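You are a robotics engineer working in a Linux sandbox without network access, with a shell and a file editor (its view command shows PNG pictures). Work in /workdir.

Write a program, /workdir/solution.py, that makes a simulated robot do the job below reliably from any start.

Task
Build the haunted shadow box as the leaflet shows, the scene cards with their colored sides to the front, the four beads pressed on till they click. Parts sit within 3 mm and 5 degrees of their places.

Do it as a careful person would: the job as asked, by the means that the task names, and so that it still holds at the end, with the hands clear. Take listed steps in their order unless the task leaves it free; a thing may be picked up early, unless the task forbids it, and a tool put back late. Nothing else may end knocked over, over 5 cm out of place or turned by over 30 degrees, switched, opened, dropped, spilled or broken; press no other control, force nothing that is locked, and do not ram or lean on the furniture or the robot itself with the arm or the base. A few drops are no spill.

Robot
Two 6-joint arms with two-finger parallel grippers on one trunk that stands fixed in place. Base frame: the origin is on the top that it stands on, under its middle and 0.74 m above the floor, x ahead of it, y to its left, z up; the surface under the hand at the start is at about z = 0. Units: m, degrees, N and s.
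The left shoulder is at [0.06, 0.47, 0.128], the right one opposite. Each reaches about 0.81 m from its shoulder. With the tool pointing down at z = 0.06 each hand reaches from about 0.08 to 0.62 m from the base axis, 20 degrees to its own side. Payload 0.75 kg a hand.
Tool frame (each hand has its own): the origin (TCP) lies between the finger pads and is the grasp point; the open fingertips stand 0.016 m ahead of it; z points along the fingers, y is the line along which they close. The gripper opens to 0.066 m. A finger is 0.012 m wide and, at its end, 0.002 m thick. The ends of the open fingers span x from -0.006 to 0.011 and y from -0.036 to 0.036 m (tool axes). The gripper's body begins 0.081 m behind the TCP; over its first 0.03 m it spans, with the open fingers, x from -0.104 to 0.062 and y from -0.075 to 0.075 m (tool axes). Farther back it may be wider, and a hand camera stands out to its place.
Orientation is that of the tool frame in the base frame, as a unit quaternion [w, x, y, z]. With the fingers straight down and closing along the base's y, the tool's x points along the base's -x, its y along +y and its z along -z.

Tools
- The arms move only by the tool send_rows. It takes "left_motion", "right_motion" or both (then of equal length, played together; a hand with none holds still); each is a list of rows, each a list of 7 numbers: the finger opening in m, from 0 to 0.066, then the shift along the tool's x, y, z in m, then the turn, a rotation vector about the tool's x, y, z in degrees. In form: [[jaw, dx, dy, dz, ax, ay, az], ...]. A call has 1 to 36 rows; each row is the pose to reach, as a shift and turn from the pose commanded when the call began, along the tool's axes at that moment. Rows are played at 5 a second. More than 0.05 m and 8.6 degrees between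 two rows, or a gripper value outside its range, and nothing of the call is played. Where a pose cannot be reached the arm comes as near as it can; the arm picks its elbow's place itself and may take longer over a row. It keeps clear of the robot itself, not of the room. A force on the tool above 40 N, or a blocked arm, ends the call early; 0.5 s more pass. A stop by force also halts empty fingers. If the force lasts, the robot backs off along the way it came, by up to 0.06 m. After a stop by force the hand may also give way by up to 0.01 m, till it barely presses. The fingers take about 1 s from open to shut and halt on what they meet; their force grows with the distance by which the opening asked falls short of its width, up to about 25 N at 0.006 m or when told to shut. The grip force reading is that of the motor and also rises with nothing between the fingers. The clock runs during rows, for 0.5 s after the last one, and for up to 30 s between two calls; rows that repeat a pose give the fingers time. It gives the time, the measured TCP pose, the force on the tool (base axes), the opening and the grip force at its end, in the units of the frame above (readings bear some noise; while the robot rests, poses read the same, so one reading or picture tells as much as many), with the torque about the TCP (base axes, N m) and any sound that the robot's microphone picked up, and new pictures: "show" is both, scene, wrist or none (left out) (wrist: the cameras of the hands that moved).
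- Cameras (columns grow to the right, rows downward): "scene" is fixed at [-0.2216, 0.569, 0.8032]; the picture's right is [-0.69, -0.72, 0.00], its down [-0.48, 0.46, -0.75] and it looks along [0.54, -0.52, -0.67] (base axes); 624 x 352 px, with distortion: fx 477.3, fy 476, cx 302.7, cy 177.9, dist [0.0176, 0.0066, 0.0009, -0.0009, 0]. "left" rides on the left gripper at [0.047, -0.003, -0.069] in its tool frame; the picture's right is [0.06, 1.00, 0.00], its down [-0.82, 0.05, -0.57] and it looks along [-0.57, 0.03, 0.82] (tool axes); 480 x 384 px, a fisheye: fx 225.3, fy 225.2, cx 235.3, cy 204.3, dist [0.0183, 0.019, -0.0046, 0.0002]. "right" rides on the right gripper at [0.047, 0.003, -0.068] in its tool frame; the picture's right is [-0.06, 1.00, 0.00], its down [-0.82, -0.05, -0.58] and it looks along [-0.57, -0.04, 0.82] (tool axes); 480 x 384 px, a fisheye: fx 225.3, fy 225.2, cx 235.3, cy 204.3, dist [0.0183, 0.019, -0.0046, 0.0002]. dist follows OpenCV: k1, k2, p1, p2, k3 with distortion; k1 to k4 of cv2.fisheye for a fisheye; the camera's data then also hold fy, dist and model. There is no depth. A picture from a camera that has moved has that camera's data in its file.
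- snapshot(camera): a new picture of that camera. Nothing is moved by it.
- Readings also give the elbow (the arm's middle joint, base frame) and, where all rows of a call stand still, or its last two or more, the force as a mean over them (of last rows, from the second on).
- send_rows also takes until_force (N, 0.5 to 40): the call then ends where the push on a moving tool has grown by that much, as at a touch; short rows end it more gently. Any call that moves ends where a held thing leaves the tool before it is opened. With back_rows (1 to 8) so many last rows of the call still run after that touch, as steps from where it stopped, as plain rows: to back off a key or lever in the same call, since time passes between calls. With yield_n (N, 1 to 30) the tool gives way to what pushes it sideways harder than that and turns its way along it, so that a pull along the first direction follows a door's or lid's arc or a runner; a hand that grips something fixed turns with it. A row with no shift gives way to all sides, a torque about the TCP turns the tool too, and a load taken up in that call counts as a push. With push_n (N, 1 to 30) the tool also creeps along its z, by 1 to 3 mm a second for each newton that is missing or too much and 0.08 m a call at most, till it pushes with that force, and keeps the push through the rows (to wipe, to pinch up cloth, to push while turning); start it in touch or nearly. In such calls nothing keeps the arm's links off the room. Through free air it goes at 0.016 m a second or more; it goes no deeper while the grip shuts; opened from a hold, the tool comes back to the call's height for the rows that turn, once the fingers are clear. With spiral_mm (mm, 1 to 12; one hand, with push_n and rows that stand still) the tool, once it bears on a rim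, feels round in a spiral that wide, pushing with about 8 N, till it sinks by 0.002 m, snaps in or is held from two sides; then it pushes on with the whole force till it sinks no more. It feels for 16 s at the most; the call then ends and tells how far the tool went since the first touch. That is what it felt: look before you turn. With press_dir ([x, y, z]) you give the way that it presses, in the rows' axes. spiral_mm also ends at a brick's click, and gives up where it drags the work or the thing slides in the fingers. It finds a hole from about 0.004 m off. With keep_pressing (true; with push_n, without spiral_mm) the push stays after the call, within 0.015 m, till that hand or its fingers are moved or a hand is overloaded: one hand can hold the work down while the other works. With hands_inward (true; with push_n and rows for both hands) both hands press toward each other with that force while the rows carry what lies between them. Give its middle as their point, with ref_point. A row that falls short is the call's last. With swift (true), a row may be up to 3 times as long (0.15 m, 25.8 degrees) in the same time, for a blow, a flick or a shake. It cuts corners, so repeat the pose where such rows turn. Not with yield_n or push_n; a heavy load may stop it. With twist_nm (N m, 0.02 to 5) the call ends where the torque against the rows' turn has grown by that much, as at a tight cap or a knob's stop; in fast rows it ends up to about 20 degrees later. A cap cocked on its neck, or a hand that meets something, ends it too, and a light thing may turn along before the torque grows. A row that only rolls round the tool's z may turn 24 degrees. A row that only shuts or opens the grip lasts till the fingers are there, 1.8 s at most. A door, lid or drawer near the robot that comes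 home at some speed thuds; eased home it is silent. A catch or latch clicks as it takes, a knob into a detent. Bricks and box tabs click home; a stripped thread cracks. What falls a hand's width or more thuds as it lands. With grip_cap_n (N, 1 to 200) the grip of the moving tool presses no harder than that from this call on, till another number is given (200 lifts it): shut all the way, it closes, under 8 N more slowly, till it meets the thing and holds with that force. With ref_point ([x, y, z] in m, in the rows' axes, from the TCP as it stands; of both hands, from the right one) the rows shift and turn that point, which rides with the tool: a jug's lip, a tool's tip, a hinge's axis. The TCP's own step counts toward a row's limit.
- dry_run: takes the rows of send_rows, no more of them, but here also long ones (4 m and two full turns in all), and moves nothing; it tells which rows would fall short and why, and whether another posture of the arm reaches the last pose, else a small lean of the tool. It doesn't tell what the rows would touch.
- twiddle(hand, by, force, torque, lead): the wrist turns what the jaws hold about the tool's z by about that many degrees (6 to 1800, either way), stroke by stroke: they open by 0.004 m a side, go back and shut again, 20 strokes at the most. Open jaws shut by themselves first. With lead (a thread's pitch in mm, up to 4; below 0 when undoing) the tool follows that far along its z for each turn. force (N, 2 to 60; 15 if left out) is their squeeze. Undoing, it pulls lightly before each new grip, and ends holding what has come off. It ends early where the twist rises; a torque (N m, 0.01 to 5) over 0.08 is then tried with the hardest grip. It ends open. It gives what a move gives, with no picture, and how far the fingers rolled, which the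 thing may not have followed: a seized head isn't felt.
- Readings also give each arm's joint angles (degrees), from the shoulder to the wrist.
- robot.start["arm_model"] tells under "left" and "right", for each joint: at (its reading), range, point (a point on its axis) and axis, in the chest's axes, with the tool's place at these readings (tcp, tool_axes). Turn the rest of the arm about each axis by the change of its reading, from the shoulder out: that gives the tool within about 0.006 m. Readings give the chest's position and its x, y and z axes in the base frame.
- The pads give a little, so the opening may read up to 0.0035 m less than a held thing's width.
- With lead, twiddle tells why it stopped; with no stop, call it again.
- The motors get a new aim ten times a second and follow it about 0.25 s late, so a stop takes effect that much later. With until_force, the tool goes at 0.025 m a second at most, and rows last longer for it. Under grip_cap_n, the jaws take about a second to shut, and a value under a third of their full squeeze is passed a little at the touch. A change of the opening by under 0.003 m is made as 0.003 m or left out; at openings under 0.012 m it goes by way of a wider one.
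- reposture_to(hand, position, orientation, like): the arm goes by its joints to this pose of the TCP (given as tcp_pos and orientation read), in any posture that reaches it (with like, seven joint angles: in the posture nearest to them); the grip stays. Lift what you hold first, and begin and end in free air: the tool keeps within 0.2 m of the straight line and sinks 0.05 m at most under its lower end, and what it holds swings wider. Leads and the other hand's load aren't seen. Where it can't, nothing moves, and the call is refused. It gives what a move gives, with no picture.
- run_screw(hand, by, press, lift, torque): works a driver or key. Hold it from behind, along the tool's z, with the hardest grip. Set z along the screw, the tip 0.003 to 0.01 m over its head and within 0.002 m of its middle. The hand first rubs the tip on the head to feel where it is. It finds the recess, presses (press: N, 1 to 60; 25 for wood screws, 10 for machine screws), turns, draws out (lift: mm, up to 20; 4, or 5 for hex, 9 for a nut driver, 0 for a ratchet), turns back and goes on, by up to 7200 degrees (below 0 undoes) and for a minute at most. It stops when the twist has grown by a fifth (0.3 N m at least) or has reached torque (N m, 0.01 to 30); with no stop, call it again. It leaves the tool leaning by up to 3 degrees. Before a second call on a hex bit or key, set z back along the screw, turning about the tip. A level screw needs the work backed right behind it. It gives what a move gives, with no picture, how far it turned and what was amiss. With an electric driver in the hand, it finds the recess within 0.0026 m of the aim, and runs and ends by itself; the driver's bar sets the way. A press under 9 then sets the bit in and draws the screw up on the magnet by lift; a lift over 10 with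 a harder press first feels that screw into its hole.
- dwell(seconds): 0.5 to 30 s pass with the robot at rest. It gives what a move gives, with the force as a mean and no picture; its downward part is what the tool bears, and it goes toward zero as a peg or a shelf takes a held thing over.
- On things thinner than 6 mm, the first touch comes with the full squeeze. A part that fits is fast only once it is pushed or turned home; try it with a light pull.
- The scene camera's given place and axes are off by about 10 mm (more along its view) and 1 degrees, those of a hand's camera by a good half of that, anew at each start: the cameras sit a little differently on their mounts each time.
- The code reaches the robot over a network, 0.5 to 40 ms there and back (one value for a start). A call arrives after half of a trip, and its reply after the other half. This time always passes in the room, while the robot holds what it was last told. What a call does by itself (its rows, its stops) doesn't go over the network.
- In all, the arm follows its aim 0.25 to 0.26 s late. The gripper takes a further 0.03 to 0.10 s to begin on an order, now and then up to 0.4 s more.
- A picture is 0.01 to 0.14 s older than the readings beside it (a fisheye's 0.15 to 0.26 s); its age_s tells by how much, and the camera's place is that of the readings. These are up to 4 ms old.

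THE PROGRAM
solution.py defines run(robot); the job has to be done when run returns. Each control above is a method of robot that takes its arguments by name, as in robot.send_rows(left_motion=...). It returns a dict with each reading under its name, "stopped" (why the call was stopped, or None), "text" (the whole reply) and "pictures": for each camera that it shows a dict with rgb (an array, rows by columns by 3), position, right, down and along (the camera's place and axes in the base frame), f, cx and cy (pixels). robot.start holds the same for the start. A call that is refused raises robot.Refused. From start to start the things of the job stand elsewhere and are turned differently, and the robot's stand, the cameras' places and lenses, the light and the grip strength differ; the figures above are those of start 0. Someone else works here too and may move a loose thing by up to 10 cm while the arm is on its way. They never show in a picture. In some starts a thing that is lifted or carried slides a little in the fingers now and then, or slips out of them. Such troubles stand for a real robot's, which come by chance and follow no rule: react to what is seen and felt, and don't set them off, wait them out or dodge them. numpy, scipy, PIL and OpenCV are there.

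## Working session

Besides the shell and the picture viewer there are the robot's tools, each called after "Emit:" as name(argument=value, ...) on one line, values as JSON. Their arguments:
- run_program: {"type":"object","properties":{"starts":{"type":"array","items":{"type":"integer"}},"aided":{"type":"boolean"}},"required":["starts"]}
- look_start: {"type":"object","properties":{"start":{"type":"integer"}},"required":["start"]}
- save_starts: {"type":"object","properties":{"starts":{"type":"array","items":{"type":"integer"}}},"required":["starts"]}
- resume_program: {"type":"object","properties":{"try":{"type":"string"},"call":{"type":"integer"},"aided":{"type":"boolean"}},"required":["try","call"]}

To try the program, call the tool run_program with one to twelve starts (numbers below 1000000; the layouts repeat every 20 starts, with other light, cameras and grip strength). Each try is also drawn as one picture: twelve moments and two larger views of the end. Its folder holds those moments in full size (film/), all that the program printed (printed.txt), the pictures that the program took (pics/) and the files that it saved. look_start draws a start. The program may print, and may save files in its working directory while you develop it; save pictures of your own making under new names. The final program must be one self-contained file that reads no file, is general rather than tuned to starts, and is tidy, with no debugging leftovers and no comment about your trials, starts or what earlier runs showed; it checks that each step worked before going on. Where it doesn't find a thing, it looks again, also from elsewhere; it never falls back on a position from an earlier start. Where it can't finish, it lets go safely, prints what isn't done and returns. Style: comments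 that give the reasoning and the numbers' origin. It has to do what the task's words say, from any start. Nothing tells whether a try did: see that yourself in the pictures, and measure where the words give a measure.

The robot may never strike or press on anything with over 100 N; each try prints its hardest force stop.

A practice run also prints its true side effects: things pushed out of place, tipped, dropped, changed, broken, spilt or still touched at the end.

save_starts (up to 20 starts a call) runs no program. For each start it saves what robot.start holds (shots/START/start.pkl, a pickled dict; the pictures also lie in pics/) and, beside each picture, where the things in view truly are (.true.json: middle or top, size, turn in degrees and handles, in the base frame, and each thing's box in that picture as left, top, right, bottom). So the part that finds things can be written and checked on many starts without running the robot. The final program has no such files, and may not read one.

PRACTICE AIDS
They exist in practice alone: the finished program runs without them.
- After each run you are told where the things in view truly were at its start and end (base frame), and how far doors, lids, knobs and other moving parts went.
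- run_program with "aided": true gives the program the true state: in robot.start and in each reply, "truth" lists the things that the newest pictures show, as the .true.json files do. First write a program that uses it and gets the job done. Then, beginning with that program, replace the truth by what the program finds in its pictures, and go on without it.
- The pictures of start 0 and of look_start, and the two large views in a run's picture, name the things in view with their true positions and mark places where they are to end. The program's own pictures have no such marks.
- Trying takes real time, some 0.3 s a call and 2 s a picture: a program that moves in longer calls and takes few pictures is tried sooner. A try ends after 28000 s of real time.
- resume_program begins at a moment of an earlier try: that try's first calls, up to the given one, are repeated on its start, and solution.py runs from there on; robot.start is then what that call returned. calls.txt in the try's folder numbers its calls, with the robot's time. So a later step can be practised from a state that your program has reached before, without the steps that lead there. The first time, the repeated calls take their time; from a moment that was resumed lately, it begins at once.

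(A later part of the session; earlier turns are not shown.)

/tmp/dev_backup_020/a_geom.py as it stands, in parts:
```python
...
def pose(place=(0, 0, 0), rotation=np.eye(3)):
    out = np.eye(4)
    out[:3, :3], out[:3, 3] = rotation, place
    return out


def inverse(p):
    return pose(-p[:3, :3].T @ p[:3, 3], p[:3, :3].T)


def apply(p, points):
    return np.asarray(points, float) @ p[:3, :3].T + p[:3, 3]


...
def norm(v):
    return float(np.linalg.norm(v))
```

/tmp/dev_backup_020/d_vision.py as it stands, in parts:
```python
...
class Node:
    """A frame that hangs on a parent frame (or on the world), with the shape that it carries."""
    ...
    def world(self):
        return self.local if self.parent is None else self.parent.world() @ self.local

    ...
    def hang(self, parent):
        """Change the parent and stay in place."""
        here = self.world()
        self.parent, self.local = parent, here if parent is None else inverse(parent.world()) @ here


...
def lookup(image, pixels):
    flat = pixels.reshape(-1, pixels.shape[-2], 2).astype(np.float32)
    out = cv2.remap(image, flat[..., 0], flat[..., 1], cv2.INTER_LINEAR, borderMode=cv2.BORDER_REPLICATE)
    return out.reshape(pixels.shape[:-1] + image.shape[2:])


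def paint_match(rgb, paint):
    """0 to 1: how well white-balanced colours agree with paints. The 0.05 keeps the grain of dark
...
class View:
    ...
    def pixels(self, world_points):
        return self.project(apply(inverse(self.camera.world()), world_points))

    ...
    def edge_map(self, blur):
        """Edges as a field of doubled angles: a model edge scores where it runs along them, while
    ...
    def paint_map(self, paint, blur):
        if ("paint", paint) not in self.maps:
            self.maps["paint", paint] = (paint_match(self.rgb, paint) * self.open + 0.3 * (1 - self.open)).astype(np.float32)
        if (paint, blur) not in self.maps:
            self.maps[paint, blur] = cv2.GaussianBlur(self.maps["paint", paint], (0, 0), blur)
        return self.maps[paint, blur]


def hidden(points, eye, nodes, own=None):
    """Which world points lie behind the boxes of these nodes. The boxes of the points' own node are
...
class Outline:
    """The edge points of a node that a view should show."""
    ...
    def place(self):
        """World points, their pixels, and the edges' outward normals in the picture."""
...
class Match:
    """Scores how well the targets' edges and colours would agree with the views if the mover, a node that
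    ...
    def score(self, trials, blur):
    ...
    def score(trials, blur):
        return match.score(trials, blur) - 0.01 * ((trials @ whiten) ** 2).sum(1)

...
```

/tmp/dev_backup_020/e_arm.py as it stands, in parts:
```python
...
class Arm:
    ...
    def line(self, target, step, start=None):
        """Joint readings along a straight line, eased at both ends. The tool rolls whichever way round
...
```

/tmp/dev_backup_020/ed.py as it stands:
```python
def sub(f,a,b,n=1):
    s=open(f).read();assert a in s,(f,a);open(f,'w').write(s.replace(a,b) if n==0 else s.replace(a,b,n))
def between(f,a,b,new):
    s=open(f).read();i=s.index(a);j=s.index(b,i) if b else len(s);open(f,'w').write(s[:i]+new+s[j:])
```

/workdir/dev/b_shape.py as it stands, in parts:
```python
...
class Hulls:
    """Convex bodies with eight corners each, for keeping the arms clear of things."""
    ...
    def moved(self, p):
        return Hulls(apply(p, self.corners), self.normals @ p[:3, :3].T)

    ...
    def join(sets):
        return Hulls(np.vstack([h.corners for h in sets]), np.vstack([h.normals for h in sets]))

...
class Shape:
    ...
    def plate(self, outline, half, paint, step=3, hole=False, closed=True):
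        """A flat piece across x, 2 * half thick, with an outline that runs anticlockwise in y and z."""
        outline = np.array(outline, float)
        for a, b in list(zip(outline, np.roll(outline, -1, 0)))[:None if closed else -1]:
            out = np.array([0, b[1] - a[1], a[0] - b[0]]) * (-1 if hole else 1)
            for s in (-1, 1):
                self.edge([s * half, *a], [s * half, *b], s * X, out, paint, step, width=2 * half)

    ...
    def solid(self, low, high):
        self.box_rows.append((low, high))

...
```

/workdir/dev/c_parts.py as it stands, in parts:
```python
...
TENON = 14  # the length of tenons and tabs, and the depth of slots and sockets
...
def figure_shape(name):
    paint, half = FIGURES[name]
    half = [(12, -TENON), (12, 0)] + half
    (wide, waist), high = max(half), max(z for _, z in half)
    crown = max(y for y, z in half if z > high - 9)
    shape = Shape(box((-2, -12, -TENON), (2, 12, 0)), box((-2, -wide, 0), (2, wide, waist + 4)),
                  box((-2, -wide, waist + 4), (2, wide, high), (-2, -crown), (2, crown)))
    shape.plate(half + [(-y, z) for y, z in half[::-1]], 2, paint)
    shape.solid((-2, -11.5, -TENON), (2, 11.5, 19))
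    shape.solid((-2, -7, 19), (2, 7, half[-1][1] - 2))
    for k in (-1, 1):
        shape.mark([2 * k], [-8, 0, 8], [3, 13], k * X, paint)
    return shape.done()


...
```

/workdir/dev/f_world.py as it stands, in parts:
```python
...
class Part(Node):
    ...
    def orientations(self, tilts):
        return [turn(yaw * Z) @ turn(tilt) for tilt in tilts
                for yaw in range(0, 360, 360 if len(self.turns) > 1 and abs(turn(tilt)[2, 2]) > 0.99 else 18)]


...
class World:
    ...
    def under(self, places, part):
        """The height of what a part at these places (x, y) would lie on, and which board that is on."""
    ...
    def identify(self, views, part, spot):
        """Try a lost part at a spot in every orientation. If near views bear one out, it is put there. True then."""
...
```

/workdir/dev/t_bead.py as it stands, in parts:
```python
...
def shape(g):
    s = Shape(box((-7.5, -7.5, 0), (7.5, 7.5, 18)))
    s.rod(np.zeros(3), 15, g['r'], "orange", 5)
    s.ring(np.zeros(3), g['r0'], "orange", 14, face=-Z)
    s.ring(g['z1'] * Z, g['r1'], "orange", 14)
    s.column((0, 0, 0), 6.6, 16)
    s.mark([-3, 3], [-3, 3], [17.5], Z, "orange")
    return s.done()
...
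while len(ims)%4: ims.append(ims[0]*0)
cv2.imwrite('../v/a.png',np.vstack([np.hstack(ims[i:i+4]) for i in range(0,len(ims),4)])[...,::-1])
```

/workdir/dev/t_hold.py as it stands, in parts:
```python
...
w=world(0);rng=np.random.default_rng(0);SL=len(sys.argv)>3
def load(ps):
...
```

View /workdir/v/a.png

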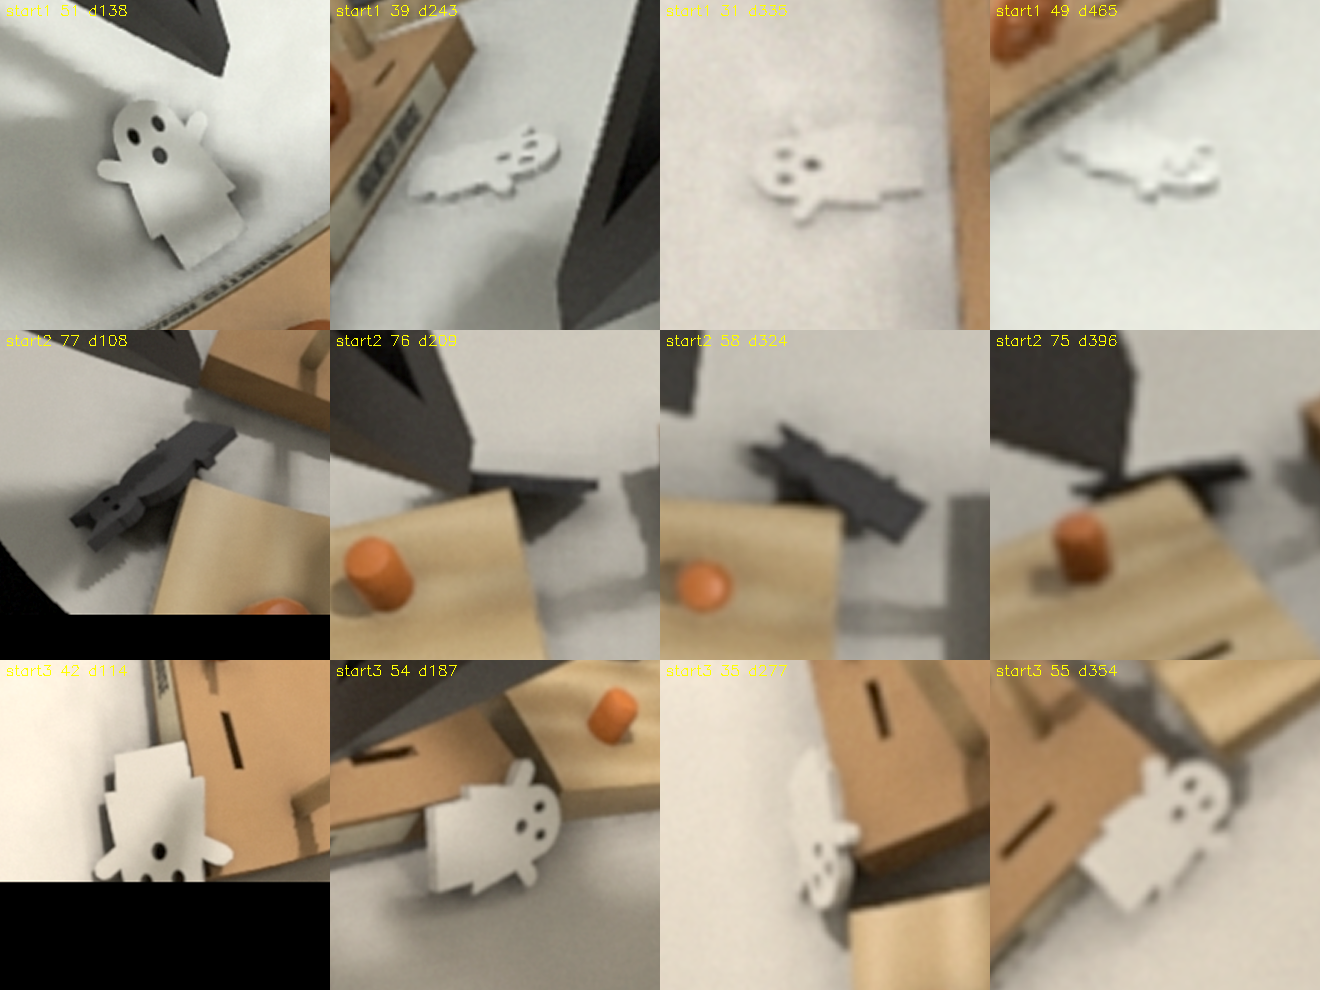

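```bash
cd /workdir/dev && cat b_shape.py && cat a_geom.py && cat harness.py
```

```text
from a_geom import *


def box(low, high, far_low=None, far_high=None):
    """The eight corners of a box, or of a frustum whose upper end has other x and y bounds."""
    ends = ((low, high, low[2]), (far_low or low, far_high or high, high[2]))
    return np.array([(x, y, z) for a, b, z in ends for y in (a[1], b[1]) for x in (a[0], b[0])], float)


class Hulls:
    """Convex bodies with eight corners each, for keeping the arms clear of things."""

    FACES = np.array([(0, 1, 3, 2), (4, 5, 7, 6), (0, 1, 5, 4), (2, 3, 7, 6), (0, 2, 6, 4), (1, 3, 7, 5)])
    EDGES = np.array([(0, 1), (0, 2), (0, 4), (1, 5), (2, 6), (3, 7)])  # the other six run alike

    def __init__(self, corners, normals=None):
        self.corners, self.normals = np.array(corners, float).reshape(-1, 8, 3), normals
        if normals is None:
            a, b, c, d = np.moveaxis(self.corners[:, self.FACES], 2, 0)
            normals = unit(np.cross(c - a, d - b))
            self.normals = normals * np.sign((normals * (a - self.corners.mean(1, keepdims=True))).sum(2, keepdims=True))
        self.levels = (self.normals @ self.corners.transpose(0, 2, 1)).max(2)

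    def moved(self, p):
        return Hulls(apply(p, self.corners), self.normals @ p[:3, :3].T)

    @staticmethod
    def join(sets):
        return Hulls(np.vstack([h.corners for h in sets]), np.vstack([h.normals for h in sets]))

    def beyond(self, other):
        heights = other.corners.transpose(1, 0, 2) @ self.normals.transpose(1, 0, 2).reshape(-1, 3).T
        return (heights.min(0).reshape(len(other.corners), 6, -1) - self.levels.T).max(1)

    def gap(self, other):
        """The least distance to the others, or less. Each pair is parted by the best of its faces and, if it
        is close, of the planes along an edge of each."""
        gaps = np.maximum(self.beyond(other), other.beyond(self).T)
        i, j = np.nonzero(gaps < 10)
        if len(i) and gaps.min() > -20:
            a, b = other.corners[i], self.corners[j]
            edges = [c[:, self.EDGES[:, 1]] - c[:, self.EDGES[:, 0]] for c in (a, b)]
            axes = unit(np.cross(edges[0][:, :, None], edges[1][:, None]).reshape(len(i), -1, 3) + 1e-4)
            a, b = a @ axes.transpose(0, 2, 1), b @ axes.transpose(0, 2, 1)
            gaps[i, j] = np.maximum(gaps[i, j], np.maximum(a.min(1) - b.max(1), b.min(1) - a.max(1)).max(1))
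        return gaps.min()


class Shape:
    """What a picture can show of a rigid thing: points along its edges, marks on its faces for their
    colour, and boxes that stand for it where it hides something else. Its hulls enclose it."""

    def __init__(self, *hulls):
        self.rows, self.mark_rows, self.box_rows, self.hulls = [], [], [], Hulls(hulls)

    def sample(self, at, along, face, other, paint, radius=0, dark=0, width=99):
        """A point on the edge between two faces (given by their normals). With a radius, the point lies
        on the axis of a round body and stands for its outline. dark: a hole lies beyond the edge.
        width: that of the narrower face."""
        self.rows.append(np.r_[at, unit(along), unit(face), unit(other), PAINT_NAMES.index(paint), radius, dark, width])

    def edge(self, a, b, face, other, paint, step=5, **more):
        a, b = np.array(a, float), np.array(b, float)
        n = max(1, int(norm(b - a) / step + 0.37))
        for k in range(n):
            self.sample(a + (b - a) * (k + 0.75) / (n + 0.5), b - a, face, other, paint, **more)

    def block(self, low, high, paint, step=5, foot=True, solid=True):
        low, high = np.array(low, float), np.array(high, float)
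        for i in range(3):
            j, k = (i + 1) % 3, (i + 2) % 3
            for sj in (-1, 1):
                for sk in (-1, 1):
                    a = low.copy()
                    a[j], a[k] = (high if sj > 0 else low)[j], (high if sk > 0 else low)[k]
                    b = a.copy()
                    b[i] = high[i]
                    if foot or b[2] > low[2]:
                        self.edge(a, b, sj * np.eye(3)[j], sk * np.eye(3)[k], paint, step,
                                  width=min((high - low)[[j, k]]))
        if solid:
            self.solid(low, high)

    def slot(self, middle, half_x, half_y, paint, step=4):
        """The rim of a rectangular hole in a top face."""
        m = np.array(middle, float)
        for s in (-1, 1):
            for along, across in ((half_x * X, half_y * Y), (half_y * Y, half_x * X)):
                self.edge(m + s * across - along, m + s * across + along, Z, -s * across, paint, step, dark=1)

    def ring(self, middle, radius, paint, n, face=(0, 1), other=(1, 0), **more):
        """A rim round an upright axis. The normals of its two faces are given outward and upward."""
        for a in np.arange(n) * 2 * np.pi / n:
            axes = np.array([(np.cos(a), np.sin(a), 0), Z])
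            self.sample(middle + radius * axes[0], np.cross(Z, axes[0]), face @ axes, other @ axes, paint, **more)

    def rod(self, foot, length, radius, paint, n, top_radius=None):
        """The two side outlines of an upright cylinder or cone."""
        for t in (np.arange(n) + 0.75) / (n + 0.5):
            r = radius if top_radius is None else radius + t * (top_radius - radius)
            for s in (-1, 1):
                self.sample(foot + t * length * Z, Z, Z, Z, paint, radius=s * r)

    def plate(self, outline, half, paint, step=3, hole=False, closed=True):
        """A flat piece across x, 2 * half thick, with an outline that runs anticlockwise in y and z."""
        outline = np.array(outline, float)
        for a, b in list(zip(outline, np.roll(outline, -1, 0)))[:None if closed else -1]:
            out = np.array([0, b[1] - a[1], a[0] - b[0]]) * (-1 if hole else 1)
            for s in (-1, 1):
                self.edge([s * half, *a], [s * half, *b], s * X, out, paint, step, width=2 * half)

    def mark(self, xs, ys, zs, face, paint):
        for at in np.array(np.meshgrid(xs, ys, zs), float).reshape(3, -1).T:
            self.mark_rows.append(np.r_[at, unit(face), PAINT_NAMES.index(paint)])

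    def solid(self, low, high):
        self.box_rows.append((low, high))

    def column(self, foot, radius, height):
        """Boxes that fill an upright cylinder."""
        for x, y in radius * np.array([(0.94, 0.33), (0.7, 0.7), (0.33, 0.94)]):
            self.solid(np.add(foot, (-x, -y, 0)), np.add(foot, (x, y, height)))

    def done(self):
        rows = np.array(self.rows, float).reshape(-1, 16)
        self.at, self.along, self.face, self.other = (rows[:, i:i + 3] for i in (0, 3, 6, 9))
        self.paint, self.radius, self.dark, self.width = rows[:, 12].astype(int), rows[:, 13], rows[:, 14], rows[:, 15]
        self.marks = np.array(self.mark_rows, float).reshape(-1, 7)
        self.boxes = np.array(self.box_rows, float).reshape(-1, 2, 3)
        return self


# Colours against the white table: log(red/green), log(blue/green), the leeway in these two, and the
# least and most brightness.
PAINTS = {
    "brown": (0.25, -0.33, 0.11, 0.10, 1.10),
    "wood": (0.14, -0.26, 0.11, 0.20, 1.30),
    "orange": (0.57, -0.56, 0.22, 0.06, 1.10),
    "slate": (0.00, 0.05, 0.10, 0.08, 0.50),
    "black": (0.03, -0.02, 0.12, 0.00, 0.40),
    "white": (0.03, -0.07, 0.09, 0.27, 2.00),
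    "green": (-0.25, -0.48, 0.19, 0.08, 0.90),
    "blue": (-0.16, 0.41, 0.18, 0.05, 0.80),
    "purple": (0.27, 0.38, 0.18, 0.05, 0.70),
    "flame": (0.16, -0.38, 0.22, 0.25, 1.30),
}
PAINT_NAMES = list(PAINTS)
PAINT_TABLE = np.array(list(PAINTS.values()), np.float32)
import cv2
import numpy as np
from scipy.spatial.transform import Rotation

# Lengths are in mm and angles in degrees; poses are 4x4 matrices.

X, Y, Z = np.eye(3)


def turn(vector):
    """Rotation matrix of a rotation vector in degrees."""
    return cv2.Rodrigues(np.radians(np.asarray(vector, float)))[0]


def turn_of(matrix):
    """Rotation vector in degrees of a rotation matrix or a pose."""
    return Rotation.from_matrix(matrix[:3, :3]).as_rotvec(degrees=True)


def pose(place=(0, 0, 0), rotation=np.eye(3)):
    out = np.eye(4)
    out[:3, :3], out[:3, 3] = rotation, place
    return out


def inverse(p):
    return pose(-p[:3, :3].T @ p[:3, 3], p[:3, :3].T)


def apply(p, points):
    return np.asarray(points, float) @ p[:3, :3].T + p[:3, 3]


def twist(six):
    """Pose of a shift and a rotation vector."""
    return pose(six[:3], turn(six[3:]))


def twist_of(p):
    return np.r_[p[:3, 3], turn_of(p)]


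def unit(v):
    v = np.asarray(v, float)
    return v / (np.linalg.norm(v, axis=-1, keepdims=True) + 1e-12)


def norm(v):
    return float(np.linalg.norm(v))
"""practice only: logs calls, pictures and fits"""
import sys,pickle,time,os,copy
import numpy as np,cv2
import d_vision,e_arm,f_world,devv
from a_geom import *
np.set_printoptions(precision=2,suppress=True,linewidth=220)
class H: pass
h=H();h.n=0;h.pic=0;h.log=[];h.moves=[];h.truth=None;h.time=0;h.draw=True;h.world=None;h.drops={};h.travelling=False
class Robot:
    def __init__(s,r): s._r=r;s.start=r.start;s.Refused=r.Refused
    def __getattr__(s,k):
        f=getattr(s._r,k)
        def g(**kw):
            fake=False
            for a in (h.world.arms if h.world and k=='send_rows' else ()):
                rows=kw.get(a.name+'_motion')
                if rows and a.held and len(rows)>8 and h.travelling and h.drops.get(a.held,0)>0 and h.rng.random()<.7:
                    h.drops[a.held]-=1;j=int(h.rng.integers(2,len(rows)-1));fake=True
                    kw[a.name+'_motion']=rows[:j]+[[min(.066,a.opening/1000+.02)]+r[1:] for r in rows[j:j+2]]
                    print('DROP',a.held.name,'row',j,'of',len(rows))
            o=f(**kw)
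            if fake: o=dict(o);o['stopped']='dropped it (practice)'
            h.n+=1;h.time=o.get('time',h.time)
            if o.get('truth'): h.truth=o['truth']
            if o.get('stopped') or 'short' in o['text'] or 'heard' in o['text'] or o.get('sound'): print(f'[{h.n}] {k}:',o.get('stopped'),'|',' '.join(l for l in o['text'].split('\n') if not l.startswith(('left_','right_','chest','time')))[:500],o.get('sound',''))
            if k=='snapshot':
                p=dict(o['pictures'][kw['camera']]);p['hand']=kw['camera'];p['truth']=o.get('truth');p['call']=h.n;o['pictures'][kw['camera']]=p;h.log.append(p);p['i']=len(h.log)-1
            return o
        return g
def start(robot,n0=0):
    sys.stdout=open('dbg.txt','w',buffering=1);os.makedirs('fit',exist_ok=True);h.n=n0
    return Robot(robot)
_view=e_arm.Arm.view
def view(s,picture=None):
    v=_view(s,picture)
    if picture is None:
        p=h.log[-1];p['q']=s.q.copy();p['opening']=s.opening;v.p=p
    return v
e_arm.Arm.view=view
_follow=e_arm.Arm.follow
def follow(s,path,rest=1,free=True):
    q0=s.q.copy();c0=s.command.copy();r=_follow(s,path,rest,free)
    prev=path[-2] if len(path)>1 else q0
    h.moves.append(dict(n=h.n,hand=s.name,q0=q0,goal=path[-1],way=np.clip((path[-1]-prev)/.02,-1,1),cmd=e_arm.joints(s.shoulder,s.command),c0=c0,c1=s.command.copy(),q=s.q.copy(),free=free,rows=len(path),force=s.reply[s.name+'_ft_force'],held=s.held.name if s.held else None))
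    e=s.true_pose(s.q)[:3,3]-s.true_pose(path[-1])[:3,3]
    print(f'  [{h.n}] t={h.time} {s.name} rows {len(path)} at',s.here()[:3,3].round(1),'err',e,'rot',round(norm(turn_of(inverse(s.true_pose(s.q))@s.true_pose(path[-1]))),2),'F',np.array(s.reply[s.name+'_ft_force']),'jaw',round(s.opening,1),'' if free else 'contact')
    return r
e_arm.Arm.follow=follow
_commit=f_world.World.commit
def commit(w,fit):
    d=fit.drift().reshape(-1,6);_commit(w,fit)
    print(f'  [{h.n}] fit pics',[v.p['i'] for v in fit.views],' '.join(f'{n.name}:{fit.support(n)[0]:.2f}/{fit.support(n)[1]}' for n in fit.targets if fit.support(n)[1]))
    for n,x in zip(fit.free,d):
        if np.abs(x).max()>.25: print('      ',n.name,x,'+-',np.sqrt(np.diag(fit.covariance))[6*fit.free.index(n):][:6])
    for v in fit.views: note(w,v,fit)
f_world.World.commit=commit
def note(w,v,fit=None):
    v.p['cam']=v.camera.world();v.p['poses']=[(n.name,n.world()) for n in w.boards+w.parts+[n for a in w.arms for n in (a.tool,*a.fingers)]];v.p['mount']=v.camera.local.copy()
    if fit is not None and h.draw: cv2.imwrite(f'fit/{v.p["i"]:03d}_{v.p["hand"]}.jpg',devv.draw(fit,v)[::-1,::-1,::-1],[1,88])
def finish():
    pickle.dump(h.log,open('log.pkl','wb'));pickle.dump(h.moves,open('moves.pkl','wb'));print('calls',h.n,'pics',len(h.log),'time',h.time,'cpu',time.process_time())
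def save(w,name):
    S=dict(n=h.n,doubt=w.doubt,room=w.room.corners,boards=[b.local for b in w.boards],
      parts=[(w.boards.index(p.parent) if p.parent in w.boards else None,p.local) for p in w.parts],
      arms=[{**{k:getattr(a,k) for k in ('flaws','nudge','lag','lag_doubt','command','adrift','jaw')},'cam':a.camera.local} for a in w.arms])
    pickle.dump(S,open(f'cp_{name}.pkl','wb'));print('checkpoint',name,'call',h.n)
def load(w,path):
    S=pickle.load(open(path,'rb'));h.n=S['n'];w.doubt=S['doubt'];w.room=f_world.Hulls(S['room'])
    for b,l in zip(w.boards,S['boards']): b.local=l
    for p,(k,l) in zip(w.parts,S['parts']): p.parent=None if k is None else w.boards[k];p.local=l
    for a,d in zip(w.arms,S['arms']):
        a.camera.local=d.pop('cam')
        for k,v in d.items(): setattr(a,k,v)
        a.read(a.reply)
```

```bash
cd /workdir && for s in 0 1 2 3; do echo "== $s"; grep "^DROP\|^STEP pick.*array\|^STEP find\|^STEP hand" runs/022_start$s/dbg.txt | sed 's/array//g; s/np.float64//g' | awk '/^DROP/{n=0} {n++; if(n<=5) print}' | cut -c1-210 | grep -v "^STEP hand" | sed 's/ figure//; s/battery //g; s/  */ /g' | awk '/STEP pick/{sub(/\(\[39.*\]\), /,"");sub(/\(\[30.*58.\]\), /,"")} {print}' | cut -c1-120; done
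```

```text
== 0
DROP candle row 20 of 22
STEP find candle [38] pic 13 
STEP pick candle [49] pic 17 [('candle', ([386., -49., 44.]), ([36., 36., 44.]), 175.0), ('candle', ([ 432., -406., 41.]
DROP pumpkin row 2 of 12
STEP find pumpkin [85] pic 25 
STEP pick pumpkin [96] pic 29 [('pumpkin', ([ 238., -233., 30.]), -82.0)] [ 240. -232. 30.]
DROP ghost row 10 of 19
STEP find ghost [140] pic 40 
STEP pick ghost [171] pic 55 [('ghost', ([ 298., -141., 24.]), 144.0)] [ 34. -54. 3.]
STEP find ghost [174] pic 56 
STEP pick ghost [208] pic 71 [('ghost', ([ 298., -141., 24.]), 144.0)] [-42. -0. 28.]
DROP cat row 5 of 13
STEP find cat [565] pic 226 
STEP pick cat [574] pic 230 [('cat', ([ 267., -242., 48.]), -82.0)] [ 271. -239. 48.]
== 1
DROP ghost row 18 of 20
STEP find ghost [96] pic 31 
STEP pick ghost [145] pic 52 [('ghost', ([201., -3., 2.]), -94.0)] [246. 25. 10.]
STEP find ghost [145] pic 52 
STEP pick ghost [153] pic 56 [('ghost', ([201., -3., 2.]), -94.0)] [380. 116. 6.]
DROP cat row 8 of 12
STEP find cat [270] pic 109 
STEP pick cat [281] pic 113 [('cat', ([ 239., -139., 23.]), 83.0)] [ 352. -134. 3.]
STEP find cat [281] pic 113 
STEP pick cat [289] pic 117 [('cat', ([ 239., -139., 23.]), 83.0)] [ 242. -140. 23.]
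== 2
DROP candle row 6 of 19
STEP find candle [36] pic 13 
STEP pick candle [72] pic 29 [('candle', ([ 342., -376., 45.]), ([36., 36., 44.]), -111.0), ('candle', ([ 403., -424., 4
DROP cat row 11 of 18
STEP find cat [170] pic 58 
STEP pick cat [181] pic 62 [('cat', ([ 180., -187., 11.]), 143.0)] [ 243. -134. 5.]
STEP find cat [181] pic 62 
STEP pick cat [189] pic 66 [('cat', ([ 180., -187., 11.]), 143.0)] [ 276. -138. 7.]
== 3
DROP pumpkin row 5 of 17
STEP find pumpkin [59] pic 21 
STEP pick pumpkin [70] pic 25 [('pumpkin', ([ 274., -179., 43.]), -88.0)] [ 272. -179. 43.]
DROP ghost row 15 of 22
STEP find ghost [108] pic 35 
STEP pick ghost [131] pic 44 [('ghost', ([ 188., -129., 15.]), 7.0)] [184. -63. 5.]
STEP find ghost [131] pic 44 
STEP pick ghost [182] pic 67 [('ghost', ([ 188., -129., 15.]), 7.0)] [236. 95. 21.]
```

```bash
cd /workdir/dev && cat > t_find.py <<'EOF'
"""offline search cases"""
import pickle,sys,time
from t_hold import *
CASES=[('022_start0',15,40,225,(298,-141,24)),('022_start1',15,31,108,(201,-3,2)),('022_start1',16,109,117,(239,-139,23)),
 ('022_start2',16,58,95,(180,-187,11)),('022_start3',15,35,112,(188,-129,15)),('022_start0',0,13,17,(386,-49,44)),
 ('022_start2',0,13,29,(342,-376,45)),('022_start0',14,25,29,(238,-233,30)),('022_start3',14,21,25,(274,-179,43))]
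logs={}
def log(run):
    if run not in logs: logs.clear();logs[run]=pickle.load(open(f'../runs/{run}/log.pkl','rb'))
    return logs[run]
def still(run,k,pics):
    L=log(run);vs=[]
    for i in pics:
        v=load([L[i]])[0];v.camera=Node('camera',v.camera.world());v.i=i;vs.append(v)
    for p in w.parts:
        P=p.local[:3,3];p.hang(min(w.boards,key=lambda b:norm(b.local[:3,3]-P)))
    part=w.parts[k];part.lost=True;part.parent=None
    return vs,part
def seeing(run,k,a,b,P,near=260):
    out=[]
    for i in range(a,b):
        (v,),part=still(run,k,[i]);P=np.array(P,float);c=v.pixels(P[None])[0];eye=v.camera.world()[:3,3];d=norm(eye-P)
        if d<near and 30<c[0]<450 and 30<c[1]<354 and v.open[int(c[1]),int(c[0])]==1 and not hidden(P[None]+5*Z,eye,w.things)[0]: out.append((round(d),i))
    return sorted(out)
def rectify(v,P,half=35,px=420):
    g=(np.indices((px,px))-px/2+.5)*2*half/px
    pts=np.dstack([0*g[0]+2*np.sign(apply(inverse(P),v.camera.world()[:3,3])[0]),g[1],-g[0]+13])
    return lookup(v.raw,v.pixels(apply(P,pts.reshape(-1,3))).reshape(px,px,2))
EOF
cat > t_x.py <<'EOF'
from t_find import *
ims=[]
for c in (0,1,4):
    run,k,a,b,P=CASES[c];s=seeing(*CASES[c]);print(s)
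    vs,part=still(run,k,[i for _,i in s[:3]])
    ok=w.identify(vs,part,np.array(P,float));print(ok)
    for v in vs[:2]:
        im=np.clip(rectify(v,part.world(),30,480)*1.2,0,255).astype(np.uint8)
        for y in range(-20,21,5): cv2.line(im,(240+8*y,0),(240+8*y,480 if y==0 else 8),(255,0,0),1)
        for z in range(-15,45,5): cv2.line(im,(0,240-8*(z-13)),(30,240-8*(z-13)),(255,0,0),1);cv2.putText(im,str(z),(32,244-8*(z-13)),0,.4,(255,0,0))
        half=[(12,-14),(12,0)]+FIGURES['ghost'][1];o=np.array(half+[(-y,z) for y,z in half[::-1]])
        cv2.polylines(im,[np.int32(np.c_[240+8*o[:,0],240-8*(o[:,1]-13)])],True,(0,255,0))
        ims.append(im)
cv2.imwrite('../v/a.png',np.vstack([np.hstack(ims[0::2]),np.hstack(ims[1::2])])[:,:,::-1])
EOF
OMP_NUM_THREADS=1 python3 t_x.py | cut -c1-250
```

```text
[(145, 50), (149, 49), (171, 187), (173, 42), (179, 199), (185, 45), (195, 48), (196, 47), (196, 108), (200, 114), (202, 43), (202, 195), (203, 106), (203, 191), (204, 44), (205, 109), (216, 113), (223, 111), (249, 192)]
dbg 0.7520661157024794 [0.1 0.1 0.2 0.8 0.4 0.2 0.  0.3 0.3 0.3 0.3 0.2 0.2 0.3 0.2 0.3 0.3 0.3 0.3 0.3 0.3] [ 300.2 -139.6   24.2] [-1. -0. -0.]
True
[(138, 51), (149, 46), (172, 66), (176, 50), (227, 67), (243, 39), (246, 68), (256, 33)]
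dbg 0.6875 [0.2 0.2 0.6 0.1 0.2 0.2 0.  0.6 0.6 0.5 0.6 0.6 0.6 0.6 0.7 0.3 0.3 0.3 0.3 0.2 0.6] [205.2  -3.6   1.8] [-1.   0.1 -0.1]
True
[(114, 42), (128, 48), (141, 110), (157, 109), (171, 40), (176, 46), (183, 49), (187, 54), (189, 39), (197, 47), (198, 43), (254, 37), (254, 60)]
dbg 0.7348101265822785 [0.1 0.1 0.2 0.1 0.2 0.3 0.  0.7 0.7 0.7 0.7 0.2 0.3 0.3 0.2 0.2 0.2 0.2 0.3 0.2 0.2] [ 185.7 -129.8   14.4] [ 0.7 -0.7 -0. ]
True
```

View /workdir/v/a.png

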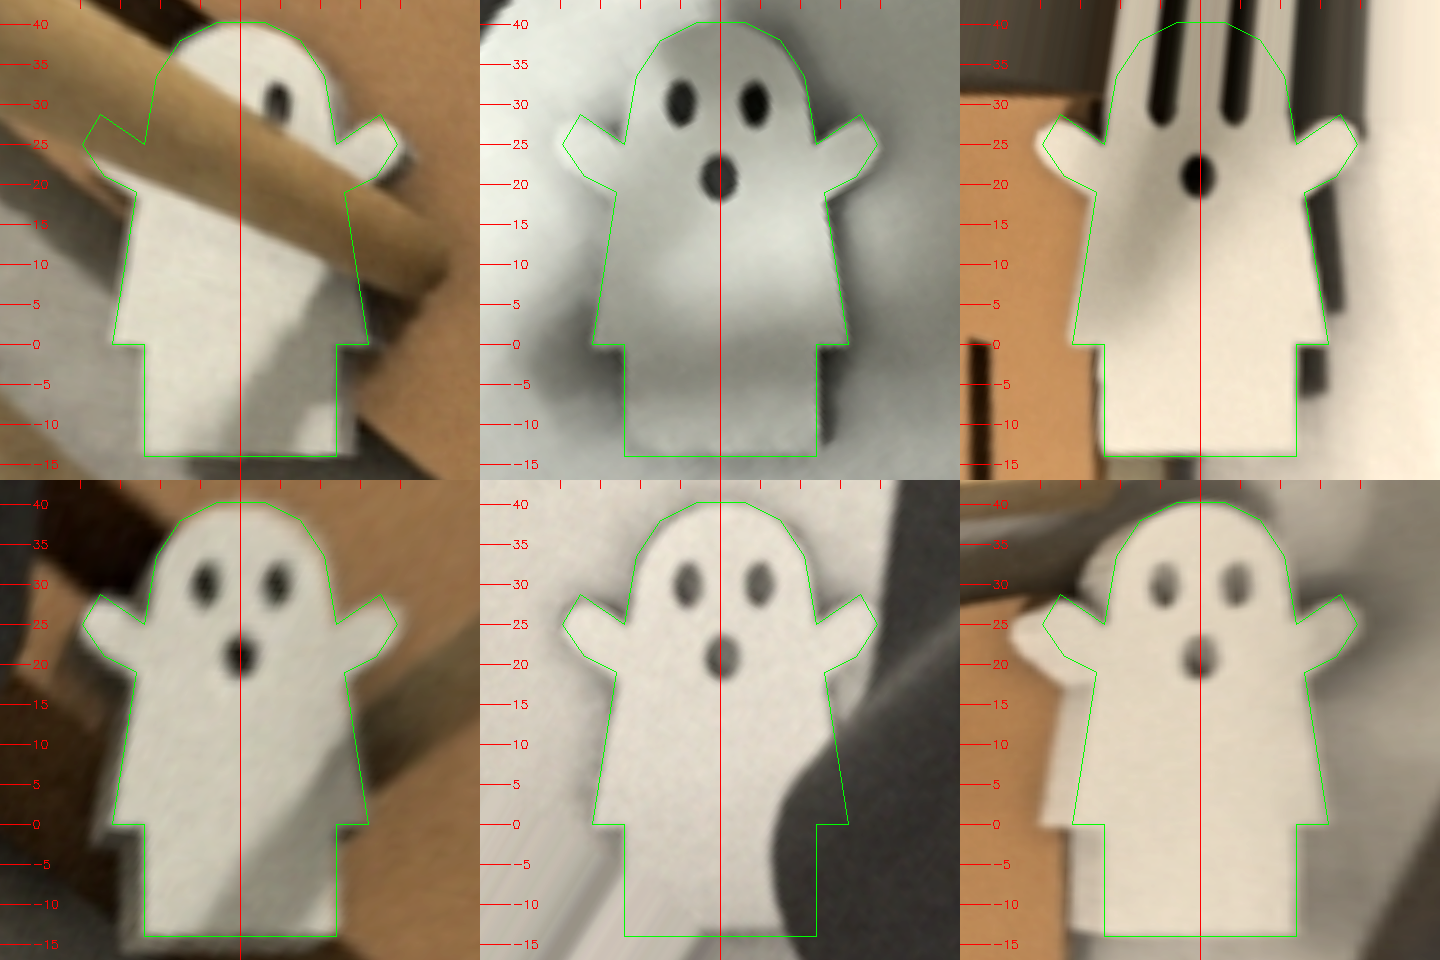

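```bash
cd /workdir/dev && python3 - <<'EOF'
from ed import *
sub('c_parts.py','''    shape.solid((-2, -11.5, -TENON), (2, 11.5, 19))
''','''    # The ghost's eyes and mouth are all that stands out when it lies on the white table.
    for y, z in ((-4.5, 30), (4.5, 30), (0, 21)) if name == "ghost" else ():
        shape.plate([(y + 2.3 * np.cos(a), z + 3.2 * np.sin(a)) for a in np.radians(range(0, 360, 45))], 2, paint, 1, True, dark=1)
    shape.solid((-2, -11.5, -TENON), (2, 11.5, 19))
''')
sub('b_shape.py','def plate(self, outline, half, paint, step=3, hole=False, closed=True):','def plate(self, outline, half, paint, step=3, hole=False, closed=True, **more):')
sub('b_shape.py','s * X, out, paint, step, width=2 * half)','s * X, out, paint, step, width=2 * half, **more)')
EOF
sed -i 's/, 2, paint, 1, True, dark=1)/, 2, paint, hole=True, dark=1)/' c_parts.py
cat > t_x.py <<'EOF'
from t_find import *
def grids(views,part,middle,reach,mask):
    step=max(part.size/14,2.5);steps=np.arange(-reach,reach,step);n=len(steps)
    places=middle[:2]+np.array(np.meshgrid(steps,steps)).reshape(2,-1).T;places=np.c_[places,w.under(places,part)[0]]
    centre=places.mean(0);eyes=[v.camera.world()[:3,3] for v in views];probes=places+4*Z
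    weights=[lookup(v.open,v.pixels(probes)[None])[0]*~hidden(probes,e,w.things) for v,e in zip(views,eyes)]
    blurs=[max(round(v.focal[0]*part.size/14/norm(e-centre)),2) for v,e in zip(views,eyes)]
    for v in views:
        v.maps={}
        if mask:
            v.edge_map(1);m=np.ones(v.open.shape,np.float32);t=np.linspace(0,1,12)[:,None]
            c=Hulls.join([n.shape.hulls.moved(n.world()) for n in w.things]).corners[:,Hulls.FACES]
            lines=v.pixels(c[...,None,:]*(1-t)+np.roll(c,-1,2)[...,None,:]*t).reshape(-1,48,2)
            cv2.polylines(m,np.int32(lines),True,0,4);v.maps={'edges':v.maps['edges']*m[...,None]}
    out=[]
    for R in part.orientations(part.rests):
        foot=R@part.middle;foot[2]=(part.corners@R[2]).min()
        part.local=pose(centre-foot,R);trials=np.c_[(places-centre)@R,0*places]
        out.append((sum(wt*Match([v],[part],part,[part]).score(trials,b) for v,wt,b in zip(views,weights,blurs))/(sum(weights)+.3)).reshape(n,n))
    return places,np.array(out)
def rank(places,G,P,size):
    s=G.max(0).ravel().copy();r=0
    while r<60:
        k=s.argmax()
        if norm(places[k,:2]-P[:2])<size/2.5: return r
        s[np.linalg.norm(places[:,:2]-places[k,:2],axis=1)<size/2.5]=-9;r+=1
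    return r
def ridge(G,d):
    ds=[np.round(d*np.array([np.cos(a),np.sin(a)])).astype(int) for a in np.arange(12)*np.pi/12]
    return G-np.max([np.minimum(np.roll(G,x,(1,2)),np.roll(G,-x,(1,2))) for x in ds],0)
for run,k,a,b,P in CASES:
    P=np.array(P,float);far=[i for d,i in sorted(seeing(run,k,a,b,P,400),key=lambda x:x[1]) if d>265]
    for pics in [[a,a+1]]+[far[j:j+2] for j in (1,3,5) if len(far)>j+1]:
        vs,part=still(run,k,pics);res=[];t=time.time()
        for mask in (0,1):
            places,G=grids(vs,part,P+[30,-20,0],150,mask)
            res.append([rank(places,g,P,part.size) for g in (G,ridge(G,3),ridge(G,5),ridge(G,8))])
        print(run,part.name,pics,res,round(time.time()-t))
EOF
OMP_NUM_THREADS=1 python3 t_x.py | cut -c1-250
```

```text
022_start0 ghost [40, 41] [[60, 23, 15, 5], [17, 6, 5, 2]] 7
022_start0 ghost [41, 46] [[43, 26, 19, 14], [18, 27, 16, 6]] 6
022_start0 ghost [51, 110] [[5, 27, 28, 18], [17, 22, 20, 12]] 8
022_start0 ghost [119, 144] [[24, 23, 22, 19], [19, 14, 11, 9]] 8
022_start1 ghost [31, 32] [[37, 51, 43, 50], [11, 45, 27, 37]] 7
022_start1 ghost [32, 36] [[27, 52, 44, 32], [6, 45, 40, 32]] 7
022_start1 ghost [37, 40] [[39, 20, 21, 41], [26, 8, 8, 34]] 8
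022_start1 ghost [42, 43] [[27, 36, 42, 48], [5, 39, 38, 30]] 8
022_start1 cat [109, 110] [[9, 11, 2, 6], [6, 2, 1, 2]] 5
022_start1 cat [110, 113] [[6, 16, 6, 4], [2, 10, 4, 1]] 6
022_start2 cat [58, 59] [[22, 27, 11, 6], [5, 12, 8, 4]] 5
022_start2 cat [59, 62] [[9, 17, 14, 7], [4, 11, 7, 2]] 6
022_start2 cat [63, 66] [[13, 4, 8, 7], [1, 8, 4, 2]] 5
022_start2 cat [67, 70] [[15, 8, 11, 10], [7, 7, 6, 4]] 5
022_start3 ghost [35, 36] [[18, 19, 9, 24], [6, 12, 11, 22]] 7
022_start3 ghost [36, 41] [[17, 14, 42, 25], [4, 8, 28, 25]] 8
022_start3 ghost [44, 45] [[20, 25, 13, 7], [7, 23, 12, 7]] 7
022_start3 ghost [50, 55] [[31, 24, 11, 15], [14, 25, 15, 12]] 6
022_start0 candle [13, 14] [[0, 0, 0, 0], [0, 0, 0, 0]] 2
022_start2 candle [13, 14] [[60, 60, 60, 60], [60, 60, 60, 60]] 2
022_start2 candle [21, 25] [[0, 1, 0, 0], [0, 0, 0, 0]] 2
022_start0 pumpkin [25, 26] [[0, 3, 1, 0], [0, 0, 0, 0]] 7
022_start3 pumpkin [21, 22] [[0, 0, 0, 0], [0, 0, 0, 0]] 7
```

```bash
cd /workdir/dev && cat > t_x.py <<'EOF'
from t_find import *
def known(v):
    m=np.ones(v.open.shape,np.float32);t=np.linspace(0,1,12)[:,None]
    c=Hulls.join([n.shape.hulls.moved(n.world()) for n in w.things]).corners[:,Hulls.FACES]
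    lines=v.pixels(c[...,None,:]*(1-t)+np.roll(c,-1,2)[...,None,:]*t).reshape(-1,48,2)
    cv2.polylines(m,np.int32(lines),True,0,3)
    for n in w.things:
        for p in Outline(v,n,w.things).place()[1]: cv2.circle(m,tuple(np.int32(p.round())),3,0,-1)
    return m
def novel(v,part,dist):
    v.edge_map(1);paint=part.shape.paint[0];v.paint_map(paint,1)
    pm=cv2.dilate(paint_match(v.rgb,paint).astype(np.float32),np.ones((3,3)))
    E=v.maps['edges']*(known(v)*pm*cv2.erode(v.open,np.ones((5,5))))[...,None];E=E*np.linalg.norm(E,axis=2,keepdims=True)
    s=v.focal[0]*part.size/dist
    mag=np.linalg.norm(E,axis=2)
    c=cv2.GaussianBlur(mag,(0,0),s/10)-np.linalg.norm(cv2.GaussianBlur(E,(0,0),s/10),axis=2)
    return mag,cv2.GaussianBlur(c,(0,0),s/5)*s
rows=[]
for run,k,a,b,P in CASES[:5]:
    P=np.array(P,float);vs,part=still(run,k,[a,a+1]);row=[]
    for v in vs:
        mag,c=novel(v,part,320);p=np.int32(v.pixels(P[None])[0])
        im=np.dstack([mag*255,mag*255,np.clip(c*100,0,255)]).clip(0,255)*.8+v.raw*.25;im=im.clip(0,255).astype(np.uint8);cv2.circle(im,tuple(p),28,(255,0,0))
        row.append(im[::-1,::-1])
    rows.append(np.vstack(row))
cv2.imwrite('../v/a.png',np.hstack(rows[:4])[:,:,::-1])
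EOF
OMP_NUM_THREADS=1 python3 t_x.py | cut -c1-250
```

```text
(no output)
```

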